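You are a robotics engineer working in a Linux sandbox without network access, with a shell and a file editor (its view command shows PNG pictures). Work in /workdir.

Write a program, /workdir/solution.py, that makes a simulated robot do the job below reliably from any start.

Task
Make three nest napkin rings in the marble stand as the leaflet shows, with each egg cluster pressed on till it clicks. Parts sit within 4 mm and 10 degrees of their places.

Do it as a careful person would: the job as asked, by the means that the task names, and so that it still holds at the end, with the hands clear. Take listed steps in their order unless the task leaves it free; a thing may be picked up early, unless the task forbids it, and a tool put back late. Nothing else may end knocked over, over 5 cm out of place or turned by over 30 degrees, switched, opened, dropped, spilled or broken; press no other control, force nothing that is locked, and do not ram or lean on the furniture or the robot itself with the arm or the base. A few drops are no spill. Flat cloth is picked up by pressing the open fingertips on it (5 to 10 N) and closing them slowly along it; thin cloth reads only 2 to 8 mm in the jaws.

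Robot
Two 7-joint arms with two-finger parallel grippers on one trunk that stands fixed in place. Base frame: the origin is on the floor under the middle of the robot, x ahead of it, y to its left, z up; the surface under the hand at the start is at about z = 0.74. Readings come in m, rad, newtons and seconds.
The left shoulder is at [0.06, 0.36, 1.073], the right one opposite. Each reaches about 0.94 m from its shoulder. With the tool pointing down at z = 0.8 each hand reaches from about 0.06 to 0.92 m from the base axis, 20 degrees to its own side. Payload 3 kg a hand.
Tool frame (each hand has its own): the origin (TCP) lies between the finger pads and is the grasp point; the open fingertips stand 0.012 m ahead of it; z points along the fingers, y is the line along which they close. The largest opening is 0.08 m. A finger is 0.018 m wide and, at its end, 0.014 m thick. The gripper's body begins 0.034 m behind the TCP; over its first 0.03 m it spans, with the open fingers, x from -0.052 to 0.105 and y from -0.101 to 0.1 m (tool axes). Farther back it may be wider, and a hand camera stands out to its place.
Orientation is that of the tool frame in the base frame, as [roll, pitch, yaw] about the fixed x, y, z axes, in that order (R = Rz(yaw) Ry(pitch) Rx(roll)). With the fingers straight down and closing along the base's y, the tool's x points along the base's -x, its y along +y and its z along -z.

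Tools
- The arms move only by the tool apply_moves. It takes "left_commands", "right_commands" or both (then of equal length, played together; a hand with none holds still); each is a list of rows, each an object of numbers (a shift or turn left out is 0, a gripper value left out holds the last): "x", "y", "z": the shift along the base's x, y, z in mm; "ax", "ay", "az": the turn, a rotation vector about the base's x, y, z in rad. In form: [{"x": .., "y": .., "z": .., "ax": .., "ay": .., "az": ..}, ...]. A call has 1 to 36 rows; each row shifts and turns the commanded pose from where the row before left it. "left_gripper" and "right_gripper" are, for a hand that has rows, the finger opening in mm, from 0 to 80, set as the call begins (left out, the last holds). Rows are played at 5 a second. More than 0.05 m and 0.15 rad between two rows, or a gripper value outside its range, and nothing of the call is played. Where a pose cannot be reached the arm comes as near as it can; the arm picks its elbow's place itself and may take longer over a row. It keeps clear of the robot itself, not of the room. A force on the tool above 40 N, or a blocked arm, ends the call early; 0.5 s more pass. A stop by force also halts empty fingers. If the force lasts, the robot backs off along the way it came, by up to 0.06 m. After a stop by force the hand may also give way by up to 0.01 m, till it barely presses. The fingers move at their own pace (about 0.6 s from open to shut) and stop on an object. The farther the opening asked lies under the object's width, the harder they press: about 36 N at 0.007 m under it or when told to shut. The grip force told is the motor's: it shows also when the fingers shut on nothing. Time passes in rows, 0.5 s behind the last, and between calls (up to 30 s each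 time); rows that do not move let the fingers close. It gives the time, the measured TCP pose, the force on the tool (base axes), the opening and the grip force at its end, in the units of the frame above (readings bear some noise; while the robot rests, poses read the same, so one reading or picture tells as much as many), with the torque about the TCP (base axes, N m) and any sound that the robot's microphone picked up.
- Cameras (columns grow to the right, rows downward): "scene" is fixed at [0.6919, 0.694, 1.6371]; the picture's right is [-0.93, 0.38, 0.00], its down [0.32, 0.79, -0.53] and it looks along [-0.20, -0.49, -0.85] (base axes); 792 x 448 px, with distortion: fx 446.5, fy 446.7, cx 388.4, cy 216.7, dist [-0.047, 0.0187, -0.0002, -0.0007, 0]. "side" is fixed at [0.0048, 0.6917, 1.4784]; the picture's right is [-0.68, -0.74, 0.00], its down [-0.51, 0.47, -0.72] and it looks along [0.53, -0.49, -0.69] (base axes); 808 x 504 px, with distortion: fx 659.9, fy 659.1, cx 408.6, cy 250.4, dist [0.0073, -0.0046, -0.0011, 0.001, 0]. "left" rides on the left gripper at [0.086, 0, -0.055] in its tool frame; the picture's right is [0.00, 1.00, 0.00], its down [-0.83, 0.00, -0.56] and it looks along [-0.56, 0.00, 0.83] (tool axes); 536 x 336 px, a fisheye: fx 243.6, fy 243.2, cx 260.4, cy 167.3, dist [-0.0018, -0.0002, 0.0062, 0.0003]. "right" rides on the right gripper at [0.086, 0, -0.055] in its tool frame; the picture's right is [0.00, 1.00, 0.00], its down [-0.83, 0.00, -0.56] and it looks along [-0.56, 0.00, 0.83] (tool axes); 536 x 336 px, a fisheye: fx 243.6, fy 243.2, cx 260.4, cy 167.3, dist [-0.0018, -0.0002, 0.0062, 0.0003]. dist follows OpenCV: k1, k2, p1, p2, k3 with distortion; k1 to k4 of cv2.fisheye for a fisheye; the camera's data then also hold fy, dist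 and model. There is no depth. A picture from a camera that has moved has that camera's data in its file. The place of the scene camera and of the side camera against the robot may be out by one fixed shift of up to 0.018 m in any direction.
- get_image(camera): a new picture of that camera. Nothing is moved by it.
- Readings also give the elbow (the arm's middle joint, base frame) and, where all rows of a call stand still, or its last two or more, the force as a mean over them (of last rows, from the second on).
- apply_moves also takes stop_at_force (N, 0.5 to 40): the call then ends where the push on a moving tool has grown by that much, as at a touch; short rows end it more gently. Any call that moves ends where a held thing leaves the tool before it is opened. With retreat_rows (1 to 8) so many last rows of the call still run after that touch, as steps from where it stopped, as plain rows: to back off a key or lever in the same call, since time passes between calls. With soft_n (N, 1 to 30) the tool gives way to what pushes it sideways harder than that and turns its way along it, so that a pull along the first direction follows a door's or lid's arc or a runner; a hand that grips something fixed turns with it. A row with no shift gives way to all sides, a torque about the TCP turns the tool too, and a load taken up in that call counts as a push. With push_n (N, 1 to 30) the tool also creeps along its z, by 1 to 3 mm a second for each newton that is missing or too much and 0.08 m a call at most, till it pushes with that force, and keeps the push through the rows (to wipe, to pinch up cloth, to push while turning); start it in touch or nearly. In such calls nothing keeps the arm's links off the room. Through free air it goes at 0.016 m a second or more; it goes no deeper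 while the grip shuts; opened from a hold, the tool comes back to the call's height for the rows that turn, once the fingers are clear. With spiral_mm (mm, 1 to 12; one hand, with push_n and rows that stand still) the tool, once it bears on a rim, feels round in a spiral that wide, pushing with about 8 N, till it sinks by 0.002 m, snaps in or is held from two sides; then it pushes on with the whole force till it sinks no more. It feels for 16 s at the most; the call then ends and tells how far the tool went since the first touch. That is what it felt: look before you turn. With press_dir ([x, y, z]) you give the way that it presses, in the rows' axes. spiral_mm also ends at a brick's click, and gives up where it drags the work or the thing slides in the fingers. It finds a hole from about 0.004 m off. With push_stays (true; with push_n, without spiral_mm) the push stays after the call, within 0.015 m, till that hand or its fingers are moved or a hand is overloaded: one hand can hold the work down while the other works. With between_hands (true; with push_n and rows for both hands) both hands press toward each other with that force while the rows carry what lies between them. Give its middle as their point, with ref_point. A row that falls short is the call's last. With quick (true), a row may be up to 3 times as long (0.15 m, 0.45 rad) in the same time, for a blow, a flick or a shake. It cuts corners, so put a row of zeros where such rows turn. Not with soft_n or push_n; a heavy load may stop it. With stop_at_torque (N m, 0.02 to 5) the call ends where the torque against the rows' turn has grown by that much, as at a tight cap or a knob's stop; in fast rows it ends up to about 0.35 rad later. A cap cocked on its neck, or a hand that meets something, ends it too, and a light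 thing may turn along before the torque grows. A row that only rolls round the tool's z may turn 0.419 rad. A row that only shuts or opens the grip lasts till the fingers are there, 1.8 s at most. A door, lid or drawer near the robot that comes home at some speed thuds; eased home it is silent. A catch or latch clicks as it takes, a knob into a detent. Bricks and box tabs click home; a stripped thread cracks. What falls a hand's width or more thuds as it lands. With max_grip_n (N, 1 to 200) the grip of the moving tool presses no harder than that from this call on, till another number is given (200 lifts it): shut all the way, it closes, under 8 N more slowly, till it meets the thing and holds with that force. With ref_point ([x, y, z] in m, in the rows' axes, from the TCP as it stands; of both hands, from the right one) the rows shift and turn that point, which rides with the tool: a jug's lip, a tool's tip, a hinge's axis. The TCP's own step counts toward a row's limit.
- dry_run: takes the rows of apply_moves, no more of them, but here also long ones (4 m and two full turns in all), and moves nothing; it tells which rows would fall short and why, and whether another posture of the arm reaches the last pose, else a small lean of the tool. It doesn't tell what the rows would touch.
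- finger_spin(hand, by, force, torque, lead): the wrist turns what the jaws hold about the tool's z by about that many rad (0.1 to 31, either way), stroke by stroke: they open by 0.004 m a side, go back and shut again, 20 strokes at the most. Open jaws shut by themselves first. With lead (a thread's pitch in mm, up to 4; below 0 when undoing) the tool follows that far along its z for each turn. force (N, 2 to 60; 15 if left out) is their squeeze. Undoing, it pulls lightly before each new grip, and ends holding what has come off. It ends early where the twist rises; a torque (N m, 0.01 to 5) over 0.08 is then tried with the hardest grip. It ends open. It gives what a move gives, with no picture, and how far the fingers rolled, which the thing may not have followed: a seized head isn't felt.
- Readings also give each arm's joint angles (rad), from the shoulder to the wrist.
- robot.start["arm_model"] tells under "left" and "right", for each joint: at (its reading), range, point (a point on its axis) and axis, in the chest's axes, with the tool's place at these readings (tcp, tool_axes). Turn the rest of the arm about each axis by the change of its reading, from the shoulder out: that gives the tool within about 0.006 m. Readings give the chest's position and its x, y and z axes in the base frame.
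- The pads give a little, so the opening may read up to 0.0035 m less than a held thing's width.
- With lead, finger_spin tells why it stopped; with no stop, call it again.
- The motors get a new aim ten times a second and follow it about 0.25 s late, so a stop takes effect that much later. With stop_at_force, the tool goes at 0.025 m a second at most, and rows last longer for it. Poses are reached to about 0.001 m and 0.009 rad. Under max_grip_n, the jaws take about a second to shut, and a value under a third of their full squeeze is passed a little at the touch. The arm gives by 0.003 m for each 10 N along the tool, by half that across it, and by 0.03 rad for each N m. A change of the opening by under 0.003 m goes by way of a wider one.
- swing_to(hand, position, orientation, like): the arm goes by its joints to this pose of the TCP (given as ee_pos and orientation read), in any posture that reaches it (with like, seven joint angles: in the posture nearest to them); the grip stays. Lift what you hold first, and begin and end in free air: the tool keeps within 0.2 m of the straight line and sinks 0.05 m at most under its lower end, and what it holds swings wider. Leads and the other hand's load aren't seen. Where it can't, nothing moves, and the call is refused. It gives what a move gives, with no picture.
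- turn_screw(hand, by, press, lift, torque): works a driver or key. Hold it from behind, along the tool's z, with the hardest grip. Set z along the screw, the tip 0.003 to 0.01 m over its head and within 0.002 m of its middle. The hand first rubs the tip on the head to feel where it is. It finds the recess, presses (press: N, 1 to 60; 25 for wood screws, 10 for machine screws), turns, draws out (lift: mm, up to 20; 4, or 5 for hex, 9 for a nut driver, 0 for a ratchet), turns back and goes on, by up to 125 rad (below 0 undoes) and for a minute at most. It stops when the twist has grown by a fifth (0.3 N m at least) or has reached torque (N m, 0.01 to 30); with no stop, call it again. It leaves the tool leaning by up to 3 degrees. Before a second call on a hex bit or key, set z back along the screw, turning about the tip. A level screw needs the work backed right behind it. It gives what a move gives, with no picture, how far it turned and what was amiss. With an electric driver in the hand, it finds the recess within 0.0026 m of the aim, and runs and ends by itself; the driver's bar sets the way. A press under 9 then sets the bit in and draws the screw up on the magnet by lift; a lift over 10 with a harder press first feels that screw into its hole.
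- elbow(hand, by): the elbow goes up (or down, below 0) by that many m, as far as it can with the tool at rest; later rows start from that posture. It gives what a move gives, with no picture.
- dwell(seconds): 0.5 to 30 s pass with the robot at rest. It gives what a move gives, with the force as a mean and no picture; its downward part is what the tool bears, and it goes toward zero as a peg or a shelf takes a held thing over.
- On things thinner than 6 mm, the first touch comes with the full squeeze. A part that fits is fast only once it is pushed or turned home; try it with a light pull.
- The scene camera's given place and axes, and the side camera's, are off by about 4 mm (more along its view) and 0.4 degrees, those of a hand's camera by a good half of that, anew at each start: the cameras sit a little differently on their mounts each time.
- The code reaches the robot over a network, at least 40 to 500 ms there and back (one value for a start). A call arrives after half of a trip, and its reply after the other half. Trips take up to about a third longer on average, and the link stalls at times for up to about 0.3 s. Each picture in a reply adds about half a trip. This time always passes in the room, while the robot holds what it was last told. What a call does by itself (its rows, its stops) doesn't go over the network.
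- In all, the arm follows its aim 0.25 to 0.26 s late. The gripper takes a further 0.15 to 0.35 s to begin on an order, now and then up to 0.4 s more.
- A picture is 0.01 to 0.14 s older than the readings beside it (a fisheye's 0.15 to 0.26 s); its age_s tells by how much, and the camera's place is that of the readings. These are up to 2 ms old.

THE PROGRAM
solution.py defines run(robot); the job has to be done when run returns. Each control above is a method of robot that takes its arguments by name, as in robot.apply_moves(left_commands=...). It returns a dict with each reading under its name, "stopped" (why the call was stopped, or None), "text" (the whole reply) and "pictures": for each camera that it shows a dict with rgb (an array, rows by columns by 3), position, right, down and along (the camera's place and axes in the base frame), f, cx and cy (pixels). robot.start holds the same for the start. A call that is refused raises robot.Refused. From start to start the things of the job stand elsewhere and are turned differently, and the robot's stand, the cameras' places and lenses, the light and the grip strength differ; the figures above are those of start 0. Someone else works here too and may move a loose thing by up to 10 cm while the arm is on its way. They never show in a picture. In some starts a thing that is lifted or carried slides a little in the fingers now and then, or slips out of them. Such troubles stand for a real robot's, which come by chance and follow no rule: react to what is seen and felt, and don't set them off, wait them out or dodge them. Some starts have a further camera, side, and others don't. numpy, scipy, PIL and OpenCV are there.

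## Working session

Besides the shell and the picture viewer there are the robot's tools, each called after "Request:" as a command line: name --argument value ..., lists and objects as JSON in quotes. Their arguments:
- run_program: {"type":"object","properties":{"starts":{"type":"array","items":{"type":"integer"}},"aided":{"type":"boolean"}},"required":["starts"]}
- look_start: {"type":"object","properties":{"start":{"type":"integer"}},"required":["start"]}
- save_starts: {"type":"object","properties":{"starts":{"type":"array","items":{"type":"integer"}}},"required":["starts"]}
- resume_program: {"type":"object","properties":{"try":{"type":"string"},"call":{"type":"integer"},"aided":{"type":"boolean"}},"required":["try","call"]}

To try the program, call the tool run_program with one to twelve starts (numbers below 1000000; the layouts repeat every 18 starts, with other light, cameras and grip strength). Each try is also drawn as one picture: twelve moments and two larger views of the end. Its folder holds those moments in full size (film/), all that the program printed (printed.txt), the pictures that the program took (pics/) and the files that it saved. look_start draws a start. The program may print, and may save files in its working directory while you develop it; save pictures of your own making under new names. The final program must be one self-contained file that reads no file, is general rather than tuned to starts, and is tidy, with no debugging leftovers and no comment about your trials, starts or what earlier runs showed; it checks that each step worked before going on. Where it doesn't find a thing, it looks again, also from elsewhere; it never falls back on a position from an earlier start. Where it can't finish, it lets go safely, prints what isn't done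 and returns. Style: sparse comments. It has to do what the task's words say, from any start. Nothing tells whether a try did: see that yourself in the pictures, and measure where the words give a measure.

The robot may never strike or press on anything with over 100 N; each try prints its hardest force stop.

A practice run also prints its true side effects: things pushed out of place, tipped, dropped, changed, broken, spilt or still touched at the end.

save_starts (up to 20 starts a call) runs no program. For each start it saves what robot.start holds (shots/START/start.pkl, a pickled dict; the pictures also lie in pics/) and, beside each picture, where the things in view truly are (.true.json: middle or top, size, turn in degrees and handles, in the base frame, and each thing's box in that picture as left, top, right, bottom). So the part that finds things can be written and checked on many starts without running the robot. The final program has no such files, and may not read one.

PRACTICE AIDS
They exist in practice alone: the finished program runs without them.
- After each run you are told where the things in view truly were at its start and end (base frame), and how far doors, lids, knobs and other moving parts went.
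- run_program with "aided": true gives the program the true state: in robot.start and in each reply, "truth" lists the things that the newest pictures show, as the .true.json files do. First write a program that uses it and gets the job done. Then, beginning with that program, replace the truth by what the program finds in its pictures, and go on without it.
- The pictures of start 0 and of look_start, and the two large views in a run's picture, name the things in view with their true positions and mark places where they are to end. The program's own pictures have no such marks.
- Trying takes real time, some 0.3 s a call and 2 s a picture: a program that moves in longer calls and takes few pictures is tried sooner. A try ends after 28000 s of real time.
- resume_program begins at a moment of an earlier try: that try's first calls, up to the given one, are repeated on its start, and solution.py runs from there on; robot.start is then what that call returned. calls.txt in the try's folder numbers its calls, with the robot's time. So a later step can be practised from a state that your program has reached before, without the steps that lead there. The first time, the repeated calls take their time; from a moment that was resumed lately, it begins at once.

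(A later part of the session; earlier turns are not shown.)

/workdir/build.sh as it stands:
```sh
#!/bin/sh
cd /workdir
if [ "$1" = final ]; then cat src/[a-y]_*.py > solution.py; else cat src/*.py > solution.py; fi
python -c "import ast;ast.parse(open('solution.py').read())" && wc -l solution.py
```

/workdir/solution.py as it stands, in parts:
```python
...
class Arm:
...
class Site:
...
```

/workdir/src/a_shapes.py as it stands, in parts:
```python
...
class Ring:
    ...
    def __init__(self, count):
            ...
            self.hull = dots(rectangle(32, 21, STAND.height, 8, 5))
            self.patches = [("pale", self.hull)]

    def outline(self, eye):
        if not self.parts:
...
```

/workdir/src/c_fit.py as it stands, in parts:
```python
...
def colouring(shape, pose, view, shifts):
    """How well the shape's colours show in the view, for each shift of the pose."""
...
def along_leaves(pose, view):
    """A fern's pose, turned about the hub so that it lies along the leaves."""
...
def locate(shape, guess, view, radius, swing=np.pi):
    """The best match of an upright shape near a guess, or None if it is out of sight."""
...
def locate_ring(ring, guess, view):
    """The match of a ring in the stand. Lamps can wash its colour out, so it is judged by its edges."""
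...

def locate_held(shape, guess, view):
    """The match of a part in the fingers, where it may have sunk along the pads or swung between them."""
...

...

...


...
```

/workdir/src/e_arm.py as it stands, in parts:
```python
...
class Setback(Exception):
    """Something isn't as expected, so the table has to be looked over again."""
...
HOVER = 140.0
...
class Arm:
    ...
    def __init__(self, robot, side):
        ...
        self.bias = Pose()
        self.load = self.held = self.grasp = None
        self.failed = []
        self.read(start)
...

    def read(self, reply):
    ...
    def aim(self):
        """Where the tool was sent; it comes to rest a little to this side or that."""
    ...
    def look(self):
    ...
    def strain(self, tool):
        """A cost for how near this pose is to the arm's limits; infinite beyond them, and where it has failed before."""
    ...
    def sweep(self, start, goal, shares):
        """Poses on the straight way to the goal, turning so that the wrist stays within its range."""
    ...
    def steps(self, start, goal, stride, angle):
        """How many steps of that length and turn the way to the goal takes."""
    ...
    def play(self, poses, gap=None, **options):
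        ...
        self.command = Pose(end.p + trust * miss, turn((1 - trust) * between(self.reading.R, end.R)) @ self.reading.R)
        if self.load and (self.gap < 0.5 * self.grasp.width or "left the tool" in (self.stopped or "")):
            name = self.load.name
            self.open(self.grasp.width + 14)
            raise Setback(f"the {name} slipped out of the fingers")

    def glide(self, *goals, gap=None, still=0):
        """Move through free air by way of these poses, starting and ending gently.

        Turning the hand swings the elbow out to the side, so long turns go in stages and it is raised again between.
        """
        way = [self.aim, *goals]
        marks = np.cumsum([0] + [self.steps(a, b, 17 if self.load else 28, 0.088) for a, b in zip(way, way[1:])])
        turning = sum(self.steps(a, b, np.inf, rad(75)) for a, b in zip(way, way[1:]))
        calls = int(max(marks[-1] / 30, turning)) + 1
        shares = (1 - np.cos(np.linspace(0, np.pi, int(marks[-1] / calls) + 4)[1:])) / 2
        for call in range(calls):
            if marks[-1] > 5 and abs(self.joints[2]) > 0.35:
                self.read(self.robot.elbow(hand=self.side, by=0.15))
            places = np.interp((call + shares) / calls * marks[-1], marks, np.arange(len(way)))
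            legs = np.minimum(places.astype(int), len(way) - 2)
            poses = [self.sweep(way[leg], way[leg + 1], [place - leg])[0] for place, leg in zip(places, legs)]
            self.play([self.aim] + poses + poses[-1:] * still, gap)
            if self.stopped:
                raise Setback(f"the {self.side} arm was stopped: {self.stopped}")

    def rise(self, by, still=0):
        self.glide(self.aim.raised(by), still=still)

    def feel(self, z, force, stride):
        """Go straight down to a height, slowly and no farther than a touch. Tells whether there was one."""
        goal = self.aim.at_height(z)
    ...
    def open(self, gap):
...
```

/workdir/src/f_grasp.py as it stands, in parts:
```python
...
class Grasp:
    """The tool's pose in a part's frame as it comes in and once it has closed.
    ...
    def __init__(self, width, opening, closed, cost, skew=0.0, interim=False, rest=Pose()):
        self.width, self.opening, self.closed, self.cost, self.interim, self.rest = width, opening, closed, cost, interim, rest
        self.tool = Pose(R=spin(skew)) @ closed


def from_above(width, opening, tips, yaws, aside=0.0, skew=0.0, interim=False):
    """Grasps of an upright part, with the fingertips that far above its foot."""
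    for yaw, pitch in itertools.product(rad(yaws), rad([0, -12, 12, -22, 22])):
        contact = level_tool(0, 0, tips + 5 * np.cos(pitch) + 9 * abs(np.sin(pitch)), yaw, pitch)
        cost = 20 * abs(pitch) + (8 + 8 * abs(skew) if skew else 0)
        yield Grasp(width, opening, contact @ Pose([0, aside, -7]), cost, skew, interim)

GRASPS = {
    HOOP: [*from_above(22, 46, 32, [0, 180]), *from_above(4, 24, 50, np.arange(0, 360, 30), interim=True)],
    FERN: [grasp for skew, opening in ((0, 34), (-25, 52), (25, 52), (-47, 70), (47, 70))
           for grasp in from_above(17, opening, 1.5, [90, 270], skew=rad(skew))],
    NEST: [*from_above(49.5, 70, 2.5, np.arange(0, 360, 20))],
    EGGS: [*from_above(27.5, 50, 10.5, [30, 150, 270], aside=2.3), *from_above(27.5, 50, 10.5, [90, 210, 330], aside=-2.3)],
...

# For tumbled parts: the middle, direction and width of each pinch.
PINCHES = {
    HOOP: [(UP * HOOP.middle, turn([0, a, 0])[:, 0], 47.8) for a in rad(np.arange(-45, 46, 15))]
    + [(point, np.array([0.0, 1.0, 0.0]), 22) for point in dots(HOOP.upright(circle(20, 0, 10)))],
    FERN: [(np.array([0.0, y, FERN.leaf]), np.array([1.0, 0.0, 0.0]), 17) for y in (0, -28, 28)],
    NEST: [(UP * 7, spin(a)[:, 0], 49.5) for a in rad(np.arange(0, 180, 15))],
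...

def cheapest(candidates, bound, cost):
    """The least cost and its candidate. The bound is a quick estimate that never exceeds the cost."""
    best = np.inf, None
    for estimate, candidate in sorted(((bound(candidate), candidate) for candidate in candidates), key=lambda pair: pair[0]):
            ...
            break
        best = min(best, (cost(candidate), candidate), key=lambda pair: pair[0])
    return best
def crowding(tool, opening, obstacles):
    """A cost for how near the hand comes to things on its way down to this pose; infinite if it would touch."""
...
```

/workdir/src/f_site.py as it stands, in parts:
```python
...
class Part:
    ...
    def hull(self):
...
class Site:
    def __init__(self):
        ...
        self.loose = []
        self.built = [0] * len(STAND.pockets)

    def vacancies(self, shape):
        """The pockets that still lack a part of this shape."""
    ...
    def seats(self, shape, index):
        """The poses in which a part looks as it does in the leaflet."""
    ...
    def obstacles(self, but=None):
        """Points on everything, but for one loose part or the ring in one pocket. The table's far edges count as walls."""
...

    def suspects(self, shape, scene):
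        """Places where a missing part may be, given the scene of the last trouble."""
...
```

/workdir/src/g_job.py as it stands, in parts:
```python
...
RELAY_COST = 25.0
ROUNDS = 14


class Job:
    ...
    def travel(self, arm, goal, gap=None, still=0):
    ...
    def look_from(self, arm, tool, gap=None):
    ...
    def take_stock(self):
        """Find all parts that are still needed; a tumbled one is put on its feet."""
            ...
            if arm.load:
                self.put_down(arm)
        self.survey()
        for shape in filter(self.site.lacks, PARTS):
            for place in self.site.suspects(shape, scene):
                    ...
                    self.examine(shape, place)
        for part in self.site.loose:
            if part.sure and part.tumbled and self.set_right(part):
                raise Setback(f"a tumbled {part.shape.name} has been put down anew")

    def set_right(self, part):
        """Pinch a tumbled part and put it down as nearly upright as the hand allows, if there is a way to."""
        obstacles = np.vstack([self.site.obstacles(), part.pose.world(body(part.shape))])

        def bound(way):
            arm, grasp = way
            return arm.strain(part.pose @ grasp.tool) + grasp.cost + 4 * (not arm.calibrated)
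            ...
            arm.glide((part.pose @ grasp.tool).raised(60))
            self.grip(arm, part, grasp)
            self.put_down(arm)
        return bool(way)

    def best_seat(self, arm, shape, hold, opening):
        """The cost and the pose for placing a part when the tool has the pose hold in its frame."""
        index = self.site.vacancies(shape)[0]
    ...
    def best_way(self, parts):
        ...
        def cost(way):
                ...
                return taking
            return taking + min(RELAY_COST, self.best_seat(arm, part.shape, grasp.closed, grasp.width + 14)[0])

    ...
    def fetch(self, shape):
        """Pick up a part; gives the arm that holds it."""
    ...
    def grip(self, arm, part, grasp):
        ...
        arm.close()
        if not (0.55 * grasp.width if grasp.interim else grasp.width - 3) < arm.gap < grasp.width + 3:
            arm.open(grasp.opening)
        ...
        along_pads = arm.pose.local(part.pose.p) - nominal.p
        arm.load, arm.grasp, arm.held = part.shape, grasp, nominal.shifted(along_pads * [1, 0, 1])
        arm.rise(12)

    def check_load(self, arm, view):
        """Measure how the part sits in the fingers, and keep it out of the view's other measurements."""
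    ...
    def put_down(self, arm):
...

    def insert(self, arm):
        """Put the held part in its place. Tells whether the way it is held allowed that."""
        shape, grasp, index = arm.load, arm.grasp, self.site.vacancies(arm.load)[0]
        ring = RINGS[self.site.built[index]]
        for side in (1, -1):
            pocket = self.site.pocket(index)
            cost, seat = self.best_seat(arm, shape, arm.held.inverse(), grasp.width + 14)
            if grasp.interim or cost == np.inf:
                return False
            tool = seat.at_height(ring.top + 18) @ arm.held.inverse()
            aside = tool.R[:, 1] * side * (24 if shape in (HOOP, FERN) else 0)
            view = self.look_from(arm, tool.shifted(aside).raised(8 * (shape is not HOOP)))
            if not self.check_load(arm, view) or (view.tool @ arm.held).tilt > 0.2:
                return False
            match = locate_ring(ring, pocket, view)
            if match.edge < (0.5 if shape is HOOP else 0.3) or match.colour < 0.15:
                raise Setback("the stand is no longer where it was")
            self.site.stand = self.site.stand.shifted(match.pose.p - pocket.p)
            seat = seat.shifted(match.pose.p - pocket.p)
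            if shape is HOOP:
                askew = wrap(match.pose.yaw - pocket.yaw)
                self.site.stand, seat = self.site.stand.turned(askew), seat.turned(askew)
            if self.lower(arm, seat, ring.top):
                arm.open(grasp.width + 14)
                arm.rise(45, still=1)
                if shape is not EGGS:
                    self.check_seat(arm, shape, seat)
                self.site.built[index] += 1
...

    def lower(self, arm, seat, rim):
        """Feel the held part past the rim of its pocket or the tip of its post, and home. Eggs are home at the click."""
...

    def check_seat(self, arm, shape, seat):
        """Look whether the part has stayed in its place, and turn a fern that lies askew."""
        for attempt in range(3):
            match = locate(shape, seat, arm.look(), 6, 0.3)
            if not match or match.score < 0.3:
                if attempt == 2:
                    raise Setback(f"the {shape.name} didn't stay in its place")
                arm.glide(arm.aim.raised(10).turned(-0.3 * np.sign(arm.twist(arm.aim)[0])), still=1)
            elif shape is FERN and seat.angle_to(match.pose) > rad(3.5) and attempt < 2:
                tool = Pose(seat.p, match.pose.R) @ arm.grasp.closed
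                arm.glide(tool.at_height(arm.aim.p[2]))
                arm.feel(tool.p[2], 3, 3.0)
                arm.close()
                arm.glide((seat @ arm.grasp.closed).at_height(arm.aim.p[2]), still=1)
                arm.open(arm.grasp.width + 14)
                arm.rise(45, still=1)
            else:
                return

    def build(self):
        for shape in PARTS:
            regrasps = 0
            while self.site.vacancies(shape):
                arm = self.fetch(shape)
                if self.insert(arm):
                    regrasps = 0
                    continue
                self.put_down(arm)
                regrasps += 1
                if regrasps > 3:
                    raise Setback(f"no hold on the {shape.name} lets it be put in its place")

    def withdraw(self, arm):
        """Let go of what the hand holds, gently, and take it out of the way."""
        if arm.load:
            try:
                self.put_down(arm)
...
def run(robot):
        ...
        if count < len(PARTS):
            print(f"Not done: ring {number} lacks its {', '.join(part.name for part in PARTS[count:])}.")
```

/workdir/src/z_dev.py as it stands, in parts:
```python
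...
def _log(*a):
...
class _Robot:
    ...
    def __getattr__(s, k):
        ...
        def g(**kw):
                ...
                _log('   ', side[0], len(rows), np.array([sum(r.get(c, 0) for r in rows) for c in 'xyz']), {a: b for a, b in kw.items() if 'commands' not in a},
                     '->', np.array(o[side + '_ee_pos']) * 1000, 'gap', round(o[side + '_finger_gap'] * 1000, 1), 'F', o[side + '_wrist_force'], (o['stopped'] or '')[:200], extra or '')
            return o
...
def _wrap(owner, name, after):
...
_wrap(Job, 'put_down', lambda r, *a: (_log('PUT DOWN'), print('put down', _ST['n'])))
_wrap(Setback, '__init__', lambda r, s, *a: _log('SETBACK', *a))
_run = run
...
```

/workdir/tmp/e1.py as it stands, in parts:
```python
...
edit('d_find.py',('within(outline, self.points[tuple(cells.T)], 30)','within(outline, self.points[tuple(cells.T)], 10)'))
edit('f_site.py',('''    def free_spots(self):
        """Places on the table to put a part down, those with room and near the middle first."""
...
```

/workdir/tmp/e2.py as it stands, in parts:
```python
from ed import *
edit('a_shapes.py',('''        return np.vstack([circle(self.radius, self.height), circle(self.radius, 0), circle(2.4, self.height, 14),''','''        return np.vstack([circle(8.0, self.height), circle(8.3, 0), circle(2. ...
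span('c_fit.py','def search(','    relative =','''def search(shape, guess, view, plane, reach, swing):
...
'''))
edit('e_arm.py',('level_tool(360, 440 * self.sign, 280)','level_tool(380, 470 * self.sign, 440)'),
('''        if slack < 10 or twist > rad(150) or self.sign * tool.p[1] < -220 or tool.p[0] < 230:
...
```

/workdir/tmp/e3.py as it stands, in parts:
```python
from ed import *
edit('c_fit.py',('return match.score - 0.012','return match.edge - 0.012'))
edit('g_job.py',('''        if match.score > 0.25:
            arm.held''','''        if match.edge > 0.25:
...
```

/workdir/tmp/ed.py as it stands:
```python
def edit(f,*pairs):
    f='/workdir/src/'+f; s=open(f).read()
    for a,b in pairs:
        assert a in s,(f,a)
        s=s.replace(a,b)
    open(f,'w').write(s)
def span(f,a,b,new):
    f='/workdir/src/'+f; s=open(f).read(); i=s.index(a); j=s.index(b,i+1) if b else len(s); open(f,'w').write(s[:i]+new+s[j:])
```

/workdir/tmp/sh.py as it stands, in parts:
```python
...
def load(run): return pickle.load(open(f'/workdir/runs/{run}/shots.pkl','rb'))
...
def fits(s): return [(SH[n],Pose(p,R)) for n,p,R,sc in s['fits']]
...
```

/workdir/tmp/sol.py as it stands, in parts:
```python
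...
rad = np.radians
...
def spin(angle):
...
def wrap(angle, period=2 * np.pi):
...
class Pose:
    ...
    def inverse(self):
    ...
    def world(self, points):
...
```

```bash
cd /workdir; cp -r src src_v2; cd tmp; cat > e4.py <<'EOF'
from ed import *
# arm
edit('e_arm.py',('''        self.load = self.held = self.grasp = None
''','''        self.load = self.held = self.grasp = self.grip_gap = None
'''),('''        if self.load and (self.gap < 0.5 * self.grasp.width or "left the tool" in (self.stopped or "")):
            name = self.load.name
            self.open(self.grasp.width + 14)
''','''        if self.load and (self.gap < 0.5 * self.grip_gap or "left the tool" in (self.stopped or "")):
            name = self.load.name
            self.open(self.grasp.release)
'''))
span('e_arm.py','    def glide(','    def rise(','''    def glide(self, *goals, gap=None, still=0):
        """Move through free air by way of these poses, starting and ending gently.

        Turning the hand, or moving with a twisted shoulder, swings the elbow out to the side,
        so such moves go in stages and the elbow is raised again between them.
        """
        way = [self.aim, *goals]
        marks = np.cumsum([0] + [self.steps(a, b, 17 if self.load else 28, 0.088) for a, b in zip(way, way[1:])])
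        turning = sum(self.steps(a, b, np.inf, rad(75)) for a, b in zip(way, way[1:]))
        left = marks[-1]
        while left > 0:
            if marks[-1] > 5 and abs(self.joints[2]) > 0.35:
                self.read(self.robot.elbow(hand=self.side, by=0.15))
            longest = min(4 if abs(self.joints[2]) > 0.6 else 30, marks[-1] / turning)
            stage = left / np.ceil(left / longest)
            shares = (1 - np.cos(np.linspace(0, np.pi, int(stage) + 4)[1:])) / 2
            places = np.interp(marks[-1] - left + stage * shares, marks, np.arange(len(way)))
            legs = np.minimum(places.astype(int), len(way) - 2)
            poses = [self.sweep(way[leg], way[leg + 1], [place - leg])[0] for place, leg in zip(places, legs)]
            self.play([self.aim] + poses + poses[-1:] * still, gap)
            if self.stopped:
                raise Setback(f"the {self.side} arm was stopped: {self.stopped}")
            left -= stage

''')
# grasps
edit('f_grasp.py',('''        self.tool = Pose(R=spin(skew)) @ closed
''','''        self.tool = Pose(R=spin(skew)) @ closed
        self.release = width + 14

    def holds(self, gap):
        """Whether the fingers' gap fits. In an interim grasp the part may have turned a narrower side to them."""
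        if self.interim:
            return 0.55 * min(self.width, 17) < gap < self.opening - 8
        return abs(gap - self.width) < 3
'''),('''
# For tumbled parts: the middle''','''
LEAF_WIDTH = 22.0
LEAF_HOLDS = [grasp.closed.shifted([0, y, 0]) for y in (-40, 40) for grasp in from_above(LEAF_WIDTH, 46, -1, [90, 270])]

# For tumbled parts: the middle'''),
('''np.array([1.0, 0.0, 0.0]), 17) for y in (0, -28, 28)],''','''np.array([1.0, 0.0, 0.0]), LEAF_WIDTH if y else 17) for y in (0, -28, 28)],'''))
# fitting
edit('c_fit.py',('''def locate_held(shape, guess, view):''','''def fern_twist(ring, seat, view):
    """How far the fern of a ring is turned about its post."""
    view.hide(seat.at_height(0).world(ring.hull[ring.hull[:, 2] > SEAT[NEST] + 1]))
    poses = [seat.turned(angle) for angle in rad(np.arange(-90, 90, 10))]
    pose = max(poses, key=lambda pose: colouring(FERN, pose, view, np.zeros((1, 3)))[0])
    return wrap(along_leaves(pose, view).yaw - seat.yaw, FERN.period)


def locate_held(shape, guess, view):'''))
# site
edit('f_site.py',('''    def suspects(self''','''    def adjust(self, index, view):
        """Correct the stand's pose by a close view of one pocket or ring."""
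        pocket, count = self.pocket(index), self.built[index]
        match = locate_ring(RINGS[count], pocket, view)
        if match.edge < (0.3 if count else 0.5):
            raise Setback("the stand is no longer where it was")
        self.stand = Pose(match.pose.p, pocket.R if count else match.pose.R) @ Pose([-STAND.pockets[index], 0, 0])

    def suspects(self'''))
# job
edit('g_job.py',('''        for part in self.site.loose:
            if part.sure and part.tumbled and self.set_right(part):
                raise Setback(f"a tumbled {part.shape.name} has been put down anew")

    def set_right(self, part):
        """Pinch a tumbled part and put it down as nearly upright as the hand allows, if there is a way to."""
''','''        for part in self.site.loose:
            if part.sure and part.tumbled:
                self.set_right(part)
        for index, count in enumerate(self.site.built):
            if FERN in PARTS[:count]:
                self.straighten(index)

    def set_right(self, part):
        """If a tumbled or hemmed-in part can be pinched, put it down in the open, as nearly upright as the hand allows."""
'''),('''            self.put_down(arm)
        return bool(way)
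''','''            self.put_down(arm)
            raise Setback(f"a stray {part.shape.name} has been put down anew")
'''),('''self.best_seat(arm, part.shape, grasp.closed, grasp.width + 14)''','''self.best_seat(arm, part.shape, grasp.closed, grasp.release)'''),
('''                self.grip(arm, part, grasp)
                return arm
        raise''','''                self.grip(arm, part, grasp)
                return arm
        for part in parts:
            if part.sure:
                self.set_right(part)
        raise'''),
('''        if not (0.55 * grasp.width if grasp.interim else grasp.width - 3) < arm.gap < grasp.width + 3:''','''        if not grasp.holds(arm.gap):'''),
('''        arm.load, arm.grasp, arm.held = part.shape, grasp, nominal.shifted(along_pads * [1, 0, 1])
''','''        arm.load, arm.grasp, arm.grip_gap = part.shape, grasp, arm.gap
        arm.held = nominal.shifted(along_pads * [1, 0, 1])
'''),('''arm.open(arm.grasp.width + 14)
        self.park''','''arm.open(arm.grasp.release)
        self.park'''))
span('g_job.py','    def insert(','    def lower(','''    def insert(self, arm):
        """Put the held part in its place. Tells whether the way it is held allowed that."""
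        shape, grasp, index = arm.load, arm.grasp, self.site.vacancies(arm.load)[0]
        rim = RINGS[self.site.built[index]].top
        for side in (1, -1):
            cost, seat = self.best_seat(arm, shape, arm.held.inverse(), grasp.release)
            if grasp.interim or cost == np.inf:
                return False
            tool = seat.at_height(rim + 18) @ arm.held.inverse()
            aside = tool.R[:, 1] * side * (24 if shape in (HOOP, FERN) else 0)
            view = self.look_from(arm, tool.shifted(aside).raised(8 * (shape is not HOOP)))
            if not self.check_load(arm, view) or (view.tool @ arm.held).tilt > 0.2:
                return False
            self.site.adjust(index, view)
            seat = min(self.site.seats(shape, index), key=seat.angle_to)
            if self.lower(arm, seat, rim):
                arm.open(grasp.release)
                arm.rise(45, still=1)
                seated = seat if shape is EGGS else self.check_seat(arm, shape, seat)
                self.site.built[index] += 1
                if shape is FERN and seat.angle_to(seated) > ASKEW:
                    self.straighten(index)
                return True
            arm.rise(15)
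        raise Setback(f"the {shape.name} won't go into its place")

''')
span('g_job.py','    def check_seat(','    def build(','''    def check_seat(self, arm, shape, seat):
        """The pose of a part that has been let go in its seat, seen from up to three angles."""
        for _ in range(3):
            match = locate(shape, seat, arm.look(), 6, 0.3)
            if match and match.score > 0.3:
                return match.pose
            arm.glide(arm.aim.raised(10).turned(-0.3 * np.sign(arm.twist(arm.aim)[0])), still=1)
        raise Setback(f"the {shape.name} didn't stay in its place")

    def straighten(self, index):
        """Look at the fern of a ring; if it lies askew, lead it back by a leaf between the half-open fingers."""
        ring = RINGS[self.site.built[index]]
        stations = [(arm, (self.site.pocket(index) @ grasp.closed).at_height(HOVER + 10))
                    for arm in self.arms if arm.calibrated for grasp in GRASPS[FERN][:10]]
        arm, station = min(stations, key=lambda pair: pair[0].strain(pair[1]) + 10 * (np.pi - pair[1].tilt))
        for attempt in range(4):
            view = self.look_from(arm, station, 80)
            self.site.adjust(index, view)
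            seat = self.site.pocket(index).raised(SEAT[FERN])
            twist = fern_twist(ring, seat, view)
            self.site.askew[index] = abs(twist) > 2 * ASKEW
            arc = [seat.turned(angle) for angle in np.linspace(twist, 0, int(abs(twist) / 0.06) + 2)]
            crown = self.site.pocket(index).world(ring.hull[ring.hull[:, 2] > SEAT[NEST] + 1])
            around = np.vstack([self.site.obstacles(index), crown])
            _, hold = cheapest(LEAF_HOLDS, lambda hold: arm.strain(seat @ hold) + 10 * (np.pi - hold.tilt), lambda hold: max(
                arm.strain(pose @ hold) + 10 * (np.pi - hold.tilt) + crowding(pose @ hold, 36, around) for pose in arc))
            if abs(twist) < ASKEW or not hold or attempt == 3:
                return
            self.travel(arm, (arc[0] @ hold).at_height(HOVER), 36)
            if not arm.feel((seat @ hold).p[2], 3, 3.0):
                arm.open(LEAF_WIDTH + 1)
                arm.play([arm.aim] + [pose @ hold for pose in arc + arc[-1:]], stop_at_force=3)
                arm.open(36)
            arm.rise(45)

''')
edit('g_job.py',('''ROUNDS = 14
''','''ASKEW = rad(4.5)
ROUNDS = 14
'''),('''            print(f"Not done: ring {number} lacks its {', '.join(part.name for part in PARTS[count:])}.")
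''','''            print(f"Not done: ring {number} lacks its {', '.join(part.name for part in PARTS[count:])}.")
        if job.site.askew[number - 1]:
            print(f"Not done: the fern of ring {number} lies askew.")
'''))
edit('f_site.py',('''        self.built = [0] * len(STAND.pockets)
''','''        self.built = [0] * len(STAND.pockets)
        self.askew = [False] * len(STAND.pockets)
'''))
edit('z_dev.py',("""'F', o[side + '_wrist_force'], ""","""'F', o[side + '_wrist_force'], 'q3', o[side + '_joint angles'][2], 'elb', o[side + '_elbow'][1], """),
("_wrap(Setback,","_wrap(globals(), 'fern_twist', lambda r, *a: (_log('TWIST', np.degrees(r)), print(f'tw {np.degrees(r):.0f}', end='; ')))\n_wrap(Setback,"))
EOF
python e4.py; cd ..; ./build.sh; grep -n 'width + 14' src/*.py
```

```text
1833 solution.py
src/f_grasp.py:15:        self.release = width + 14
```

```bash
cd /workdir/tmp; cat > e4.py <<'EOF'
from ed import *
edit('f_grasp.py',('''LEAF_HOLDS = [grasp.closed.shifted([0, y, 0]) for y in (-40, 40) for grasp in from_above(LEAF_WIDTH, 46, -1, [90, 270])]
''','''LEAF_GRASPS = [Grasp(grasp.width, grasp.opening, grasp.closed.shifted([0, y, 0]), grasp.cost)
               for y in (-40, 40) for grasp in from_above(LEAF_WIDTH, 36, -1, [90, 270])]
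'''),('''def cheapest(candidates, bound, cost):
    """The least cost and its candidate. The bound is a quick estimate that never exceeds the cost."""
''','''def cheapest(candidates, bound, cost=None):
    """The least cost and its candidate, if any is finite. The bound is a quick estimate that never exceeds the cost."""
'''),('''(cost(candidate), candidate), key''','''(cost(candidate) if cost else estimate, candidate), key'''))
edit('a_shapes.py',('''            self.patches = [("pale", self.hull)]
''','''            self.patches = [("pale", self.hull)]
        self.crown = self.hull[self.hull[:, 2] > SEAT[NEST] + 1]
'''))
edit('c_fit.py',('''ring.hull[ring.hull[:, 2] > SEAT[NEST] + 1]''','ring.crown'))
span('g_job.py','    def straighten(','    def build(','''    def straighten(self, index):
        """Look at the fern of a ring, and turn it back if it lies askew."""
        stations = {(arm, (self.site.pocket(index) @ grasp.closed).at_height(HOVER + 10)): grasp.cost
                    for arm in self.arms if arm.calibrated for grasp in GRASPS[FERN]}
        _, way = cheapest(stations, lambda way: way[0].strain(way[1]) + stations[way])
        for tries_left in (3, 2, 1, 0) if way else ():
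            arm, station = way
            view = self.look_from(arm, station, 80)
            self.site.adjust(index, view)
            twist = fern_twist(RINGS[self.site.built[index]], self.site.pocket(index).raised(SEAT[FERN]), view)
            self.site.askew[index] = abs(twist) > 2 * ASKEW
            if abs(twist) < ASKEW or not (tries_left and self.turn_fern(arm, index, twist)):
                return

    def turn_fern(self, arm, index, twist):
        """Lead a leaf round between the half-open fingers. Tells whether there was a way to."""
        pocket = self.site.pocket(index)
        arc = [pocket.raised(SEAT[FERN]).turned(angle) for angle in np.linspace(twist, 0, int(abs(twist) / 0.06) + 2)]
        around = np.vstack([self.site.obstacles(index), pocket.world(RINGS[self.site.built[index]].crown)])
        _, grasp = cheapest(LEAF_GRASPS, lambda grasp: grasp.cost + max(
            arm.strain(pose @ grasp.tool) + crowding(pose @ grasp.tool, grasp.opening, around) for pose in arc))
        if grasp:
            tools = [pose @ grasp.tool for pose in arc]
            self.travel(arm, tools[0].at_height(HOVER), grasp.opening)
            if not arm.feel(tools[0].p[2], 3, 3.0):
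                arm.open(grasp.width + 1)
                arm.play([arm.aim] + tools + tools[-1:], stop_at_force=3)
                arm.open(grasp.opening)
            arm.rise(45)
        return bool(grasp)

''')
EOF
python e4.py; cat > twist_tail.py <<'EOF'

def _experiment(robot):
    job = Job(robot); job.take_stock(); seats = Site.seats; off = [25, -40, -15]
    def dseats(s, shape, index): return [p.turned(rad(off[index]) * (shape is FERN)) for p in seats(s, shape, index)]
    Site.seats = dseats
    op = Arm.open
    def dopen(arm, gap):
        if gap == LEAF_WIDTH + 1 and not _ST.get('w'):
            _ST['w'] = 1; arm.play([arm.aim] * 10, 0, max_grip_n=3); print('leaf', arm.gap)
        op(arm, gap)
    Arm.open = dopen
    for shape in PARTS:
        while job.site.vacancies(shape):
            arm = job.fetch(shape)
            if not job.insert(arm): job.put_down(arm)
        if shape is not HOOP: job.straighten(PARTS.index(shape) - 1); print()
    for arm in job.arms: job.withdraw(arm)
_run = _experiment
EOF
cd ..; ./build.sh; cat tmp/twist_tail.py >> solution.py
```

```text
1840 solution.py
```

Request:
run_program --starts '[62,65]' --aided true

```text
start 62: the program ran to its end; ended at 846 s after 365 calls; force stops 0; side effects: none; picture: runs/023_start62/film.png
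truly, at the start (base frame, m): marble stand middle [0.605, 0.05, 0.751], turned -90.0 degrees; steel hoop middle [0.614, 0.341, 0.773], turned 23.0 degrees; fern sprig middle [0.476, 0.092, 0.744], turned 129.0 degrees; twig nest middle [0.52, -0.014, 0.747], turned -179.0 degrees; steel hoop middle [0.729, 0.041, 0.773], turned -30.0 degrees; fern sprig middle [0.41, 0.257, 0.744], turned 109.0 degrees; twig nest middle [0.704, -0.151, 0.747], turned -70.0 degrees; steel hoop middle [0.69, 0.28, 0.773], turned 178.0 degrees; fern sprig middle [0.527, 0.228, 0.744], turned 90.0 degrees; twig nest middle [0.712, 0.155, 0.747], turned -15.0 degrees; egg cluster middle [0.419, -0.147, 0.753], turned -157.0 degrees; egg cluster middle [0.734, -0.07, 0.753], turned -136.0 degrees; egg cluster middle [0.48, -0.217, 0.753], turned 52.0 degrees; leaflet middle [0.917, 0.062, 0.873], turned -90.0 degrees
truly, at the end (base frame, m): marble stand middle [0.605, 0.05, 0.751], turned -90.0 degrees; steel hoop middle [0.604, -0.049, 0.784], turned -90.0 degrees; fern sprig middle [0.605, 0.15, 0.803], turned 94.0 degrees; twig nest middle [0.604, -0.049, 0.814], turned 73.0 degrees; steel hoop middle [0.604, 0.05, 0.784], turned -90.0 degrees; fern sprig middle [0.604, 0.051, 0.803], turned 86.0 degrees; twig nest middle [0.604, 0.051, 0.814], turned -4.0 degrees; steel hoop middle [0.605, 0.15, 0.784], turned 89.0 degrees; fern sprig middle [0.604, -0.049, 0.803], turned 85.0 degrees; twig nest middle [0.605, 0.15, 0.814], turned -46.0 degrees; egg cluster middle [0.605, 0.148, 0.825], turned -90.0 degrees; egg cluster middle [0.604, -0.051, 0.825], turned -89.0 degrees; egg cluster middle [0.604, 0.048, 0.825], turned -89.0 degrees
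tw 24; leaf 18.0
tw 6; tw 5; tw 5; 
tw -40; tw -4; 
tw -16; tw -6; tw -5; tw -5; 
calls 365 pics 71 clock 846.0 cpu 39

start 65: the program ran to its end; ended at 281 s after 149 calls; force stops 0; side effects: none; picture: runs/023_start65/film.png
truly, at the start (base frame, m): marble stand middle [0.481, 0.198, 0.751], turned 167.0 degrees; steel hoop middle [0.58, 0.08, 0.773], turned -109.0 degrees; fern sprig middle [0.594, 0.4, 0.744], turned 129.0 degrees; twig nest middle [0.596, -0.214, 0.747], turned 9.0 degrees; steel hoop middle [0.708, 0.304, 0.773], turned -132.0 degrees; fern sprig middle [0.358, 0.344, 0.744], turned -150.0 degrees; twig nest middle [0.452, -0.223, 0.747], turned 89.0 degrees; steel hoop middle [0.506, 0.463, 0.773], turned 66.0 degrees; fern sprig middle [0.606, 0.54, 0.744], turned 113.0 degrees; twig nest middle [0.735, -0.058, 0.747], turned -17.0 degrees; egg cluster middle [0.61, -0.03, 0.753], turned -137.0 degrees; egg cluster middle [0.353, 0.029, 0.753], turned 159.0 degrees; egg cluster middle [0.487, -0.064, 0.753], turned -43.0 degrees
truly, at the end (base frame, m): marble stand middle [0.481, 0.197, 0.751], turned 167.0 degrees; steel hoop middle [0.481, 0.197, 0.784], turned -13.0 degrees; fern sprig middle [0.383, 0.219, 0.803], turned 12.0 degrees; twig nest middle [0.596, -0.214, 0.747], turned 9.0 degrees; steel hoop middle [0.578, 0.175, 0.784], turned -13.0 degrees; fern sprig middle [0.403, 0.379, 0.744], turned -149.0 degrees; twig nest middle [0.452, -0.223, 0.747], turned 89.0 degrees; steel hoop middle [0.383, 0.219, 0.784], turned 167.0 degrees; fern sprig middle [0.481, 0.197, 0.803], turned -53.0 degrees; twig nest middle [0.735, -0.058, 0.747], turned -17.0 degrees; egg cluster middle [0.61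, -0.03, 0.753], turned -137.0 degrees; egg cluster middle [0.353, 0.029, 0.753], turned 159.0 degrees; egg cluster middle [0.487, -0.064, 0.753], turned -43.0 degrees
tion.py", line 1835, in run
    try: _run(_Robot(robot))
         ~~~~^^^^^^^^^^^^^^^
  File "solution.py", line 1854, in _experiment
    arm = job.fetch(shape)
  File "solution.py", line 1558, in fetch
    self.grip(arm, part, grasp)
    ~~~~~~~~~^^^^^^^^^^^^^^^^^^
  File "solution.py", line 1801, in g
    r = f(*a, **k)
  File "solution.py", line 1595, in grip
    raise Setback(f"the fingers didn't get hold of the {part.shape.name}")
<run_path>.Setback: the fingers didn't get hold of the fern

calls 149 pics 33 clock 281.3 cpu 19
```

```bash
cd /workdir/tmp; cat > e4.py <<'EOF'
from ed import *
edit('f_grasp.py',('LEAF_WIDTH = 22.0\n',''),('from_above(LEAF_WIDTH, 36,','from_above(18, 34,'),('LEAF_WIDTH if y else 17','22 if y else 17'))
EOF
python e4.py; cd ..; ./build.sh; cat tmp/inject_tail.py >> solution.py; grep -h ' l [0-9]* \[' runs/023*/log.txt | sed 's/.*q3 \([-0-9.]*\) elb \([-0-9.]*\).*/\2 \1/' | sort -n | tail -3
```

```text
1839 solution.py
0.4238 0.168
0.4238 0.169
0.4251 0.187
```

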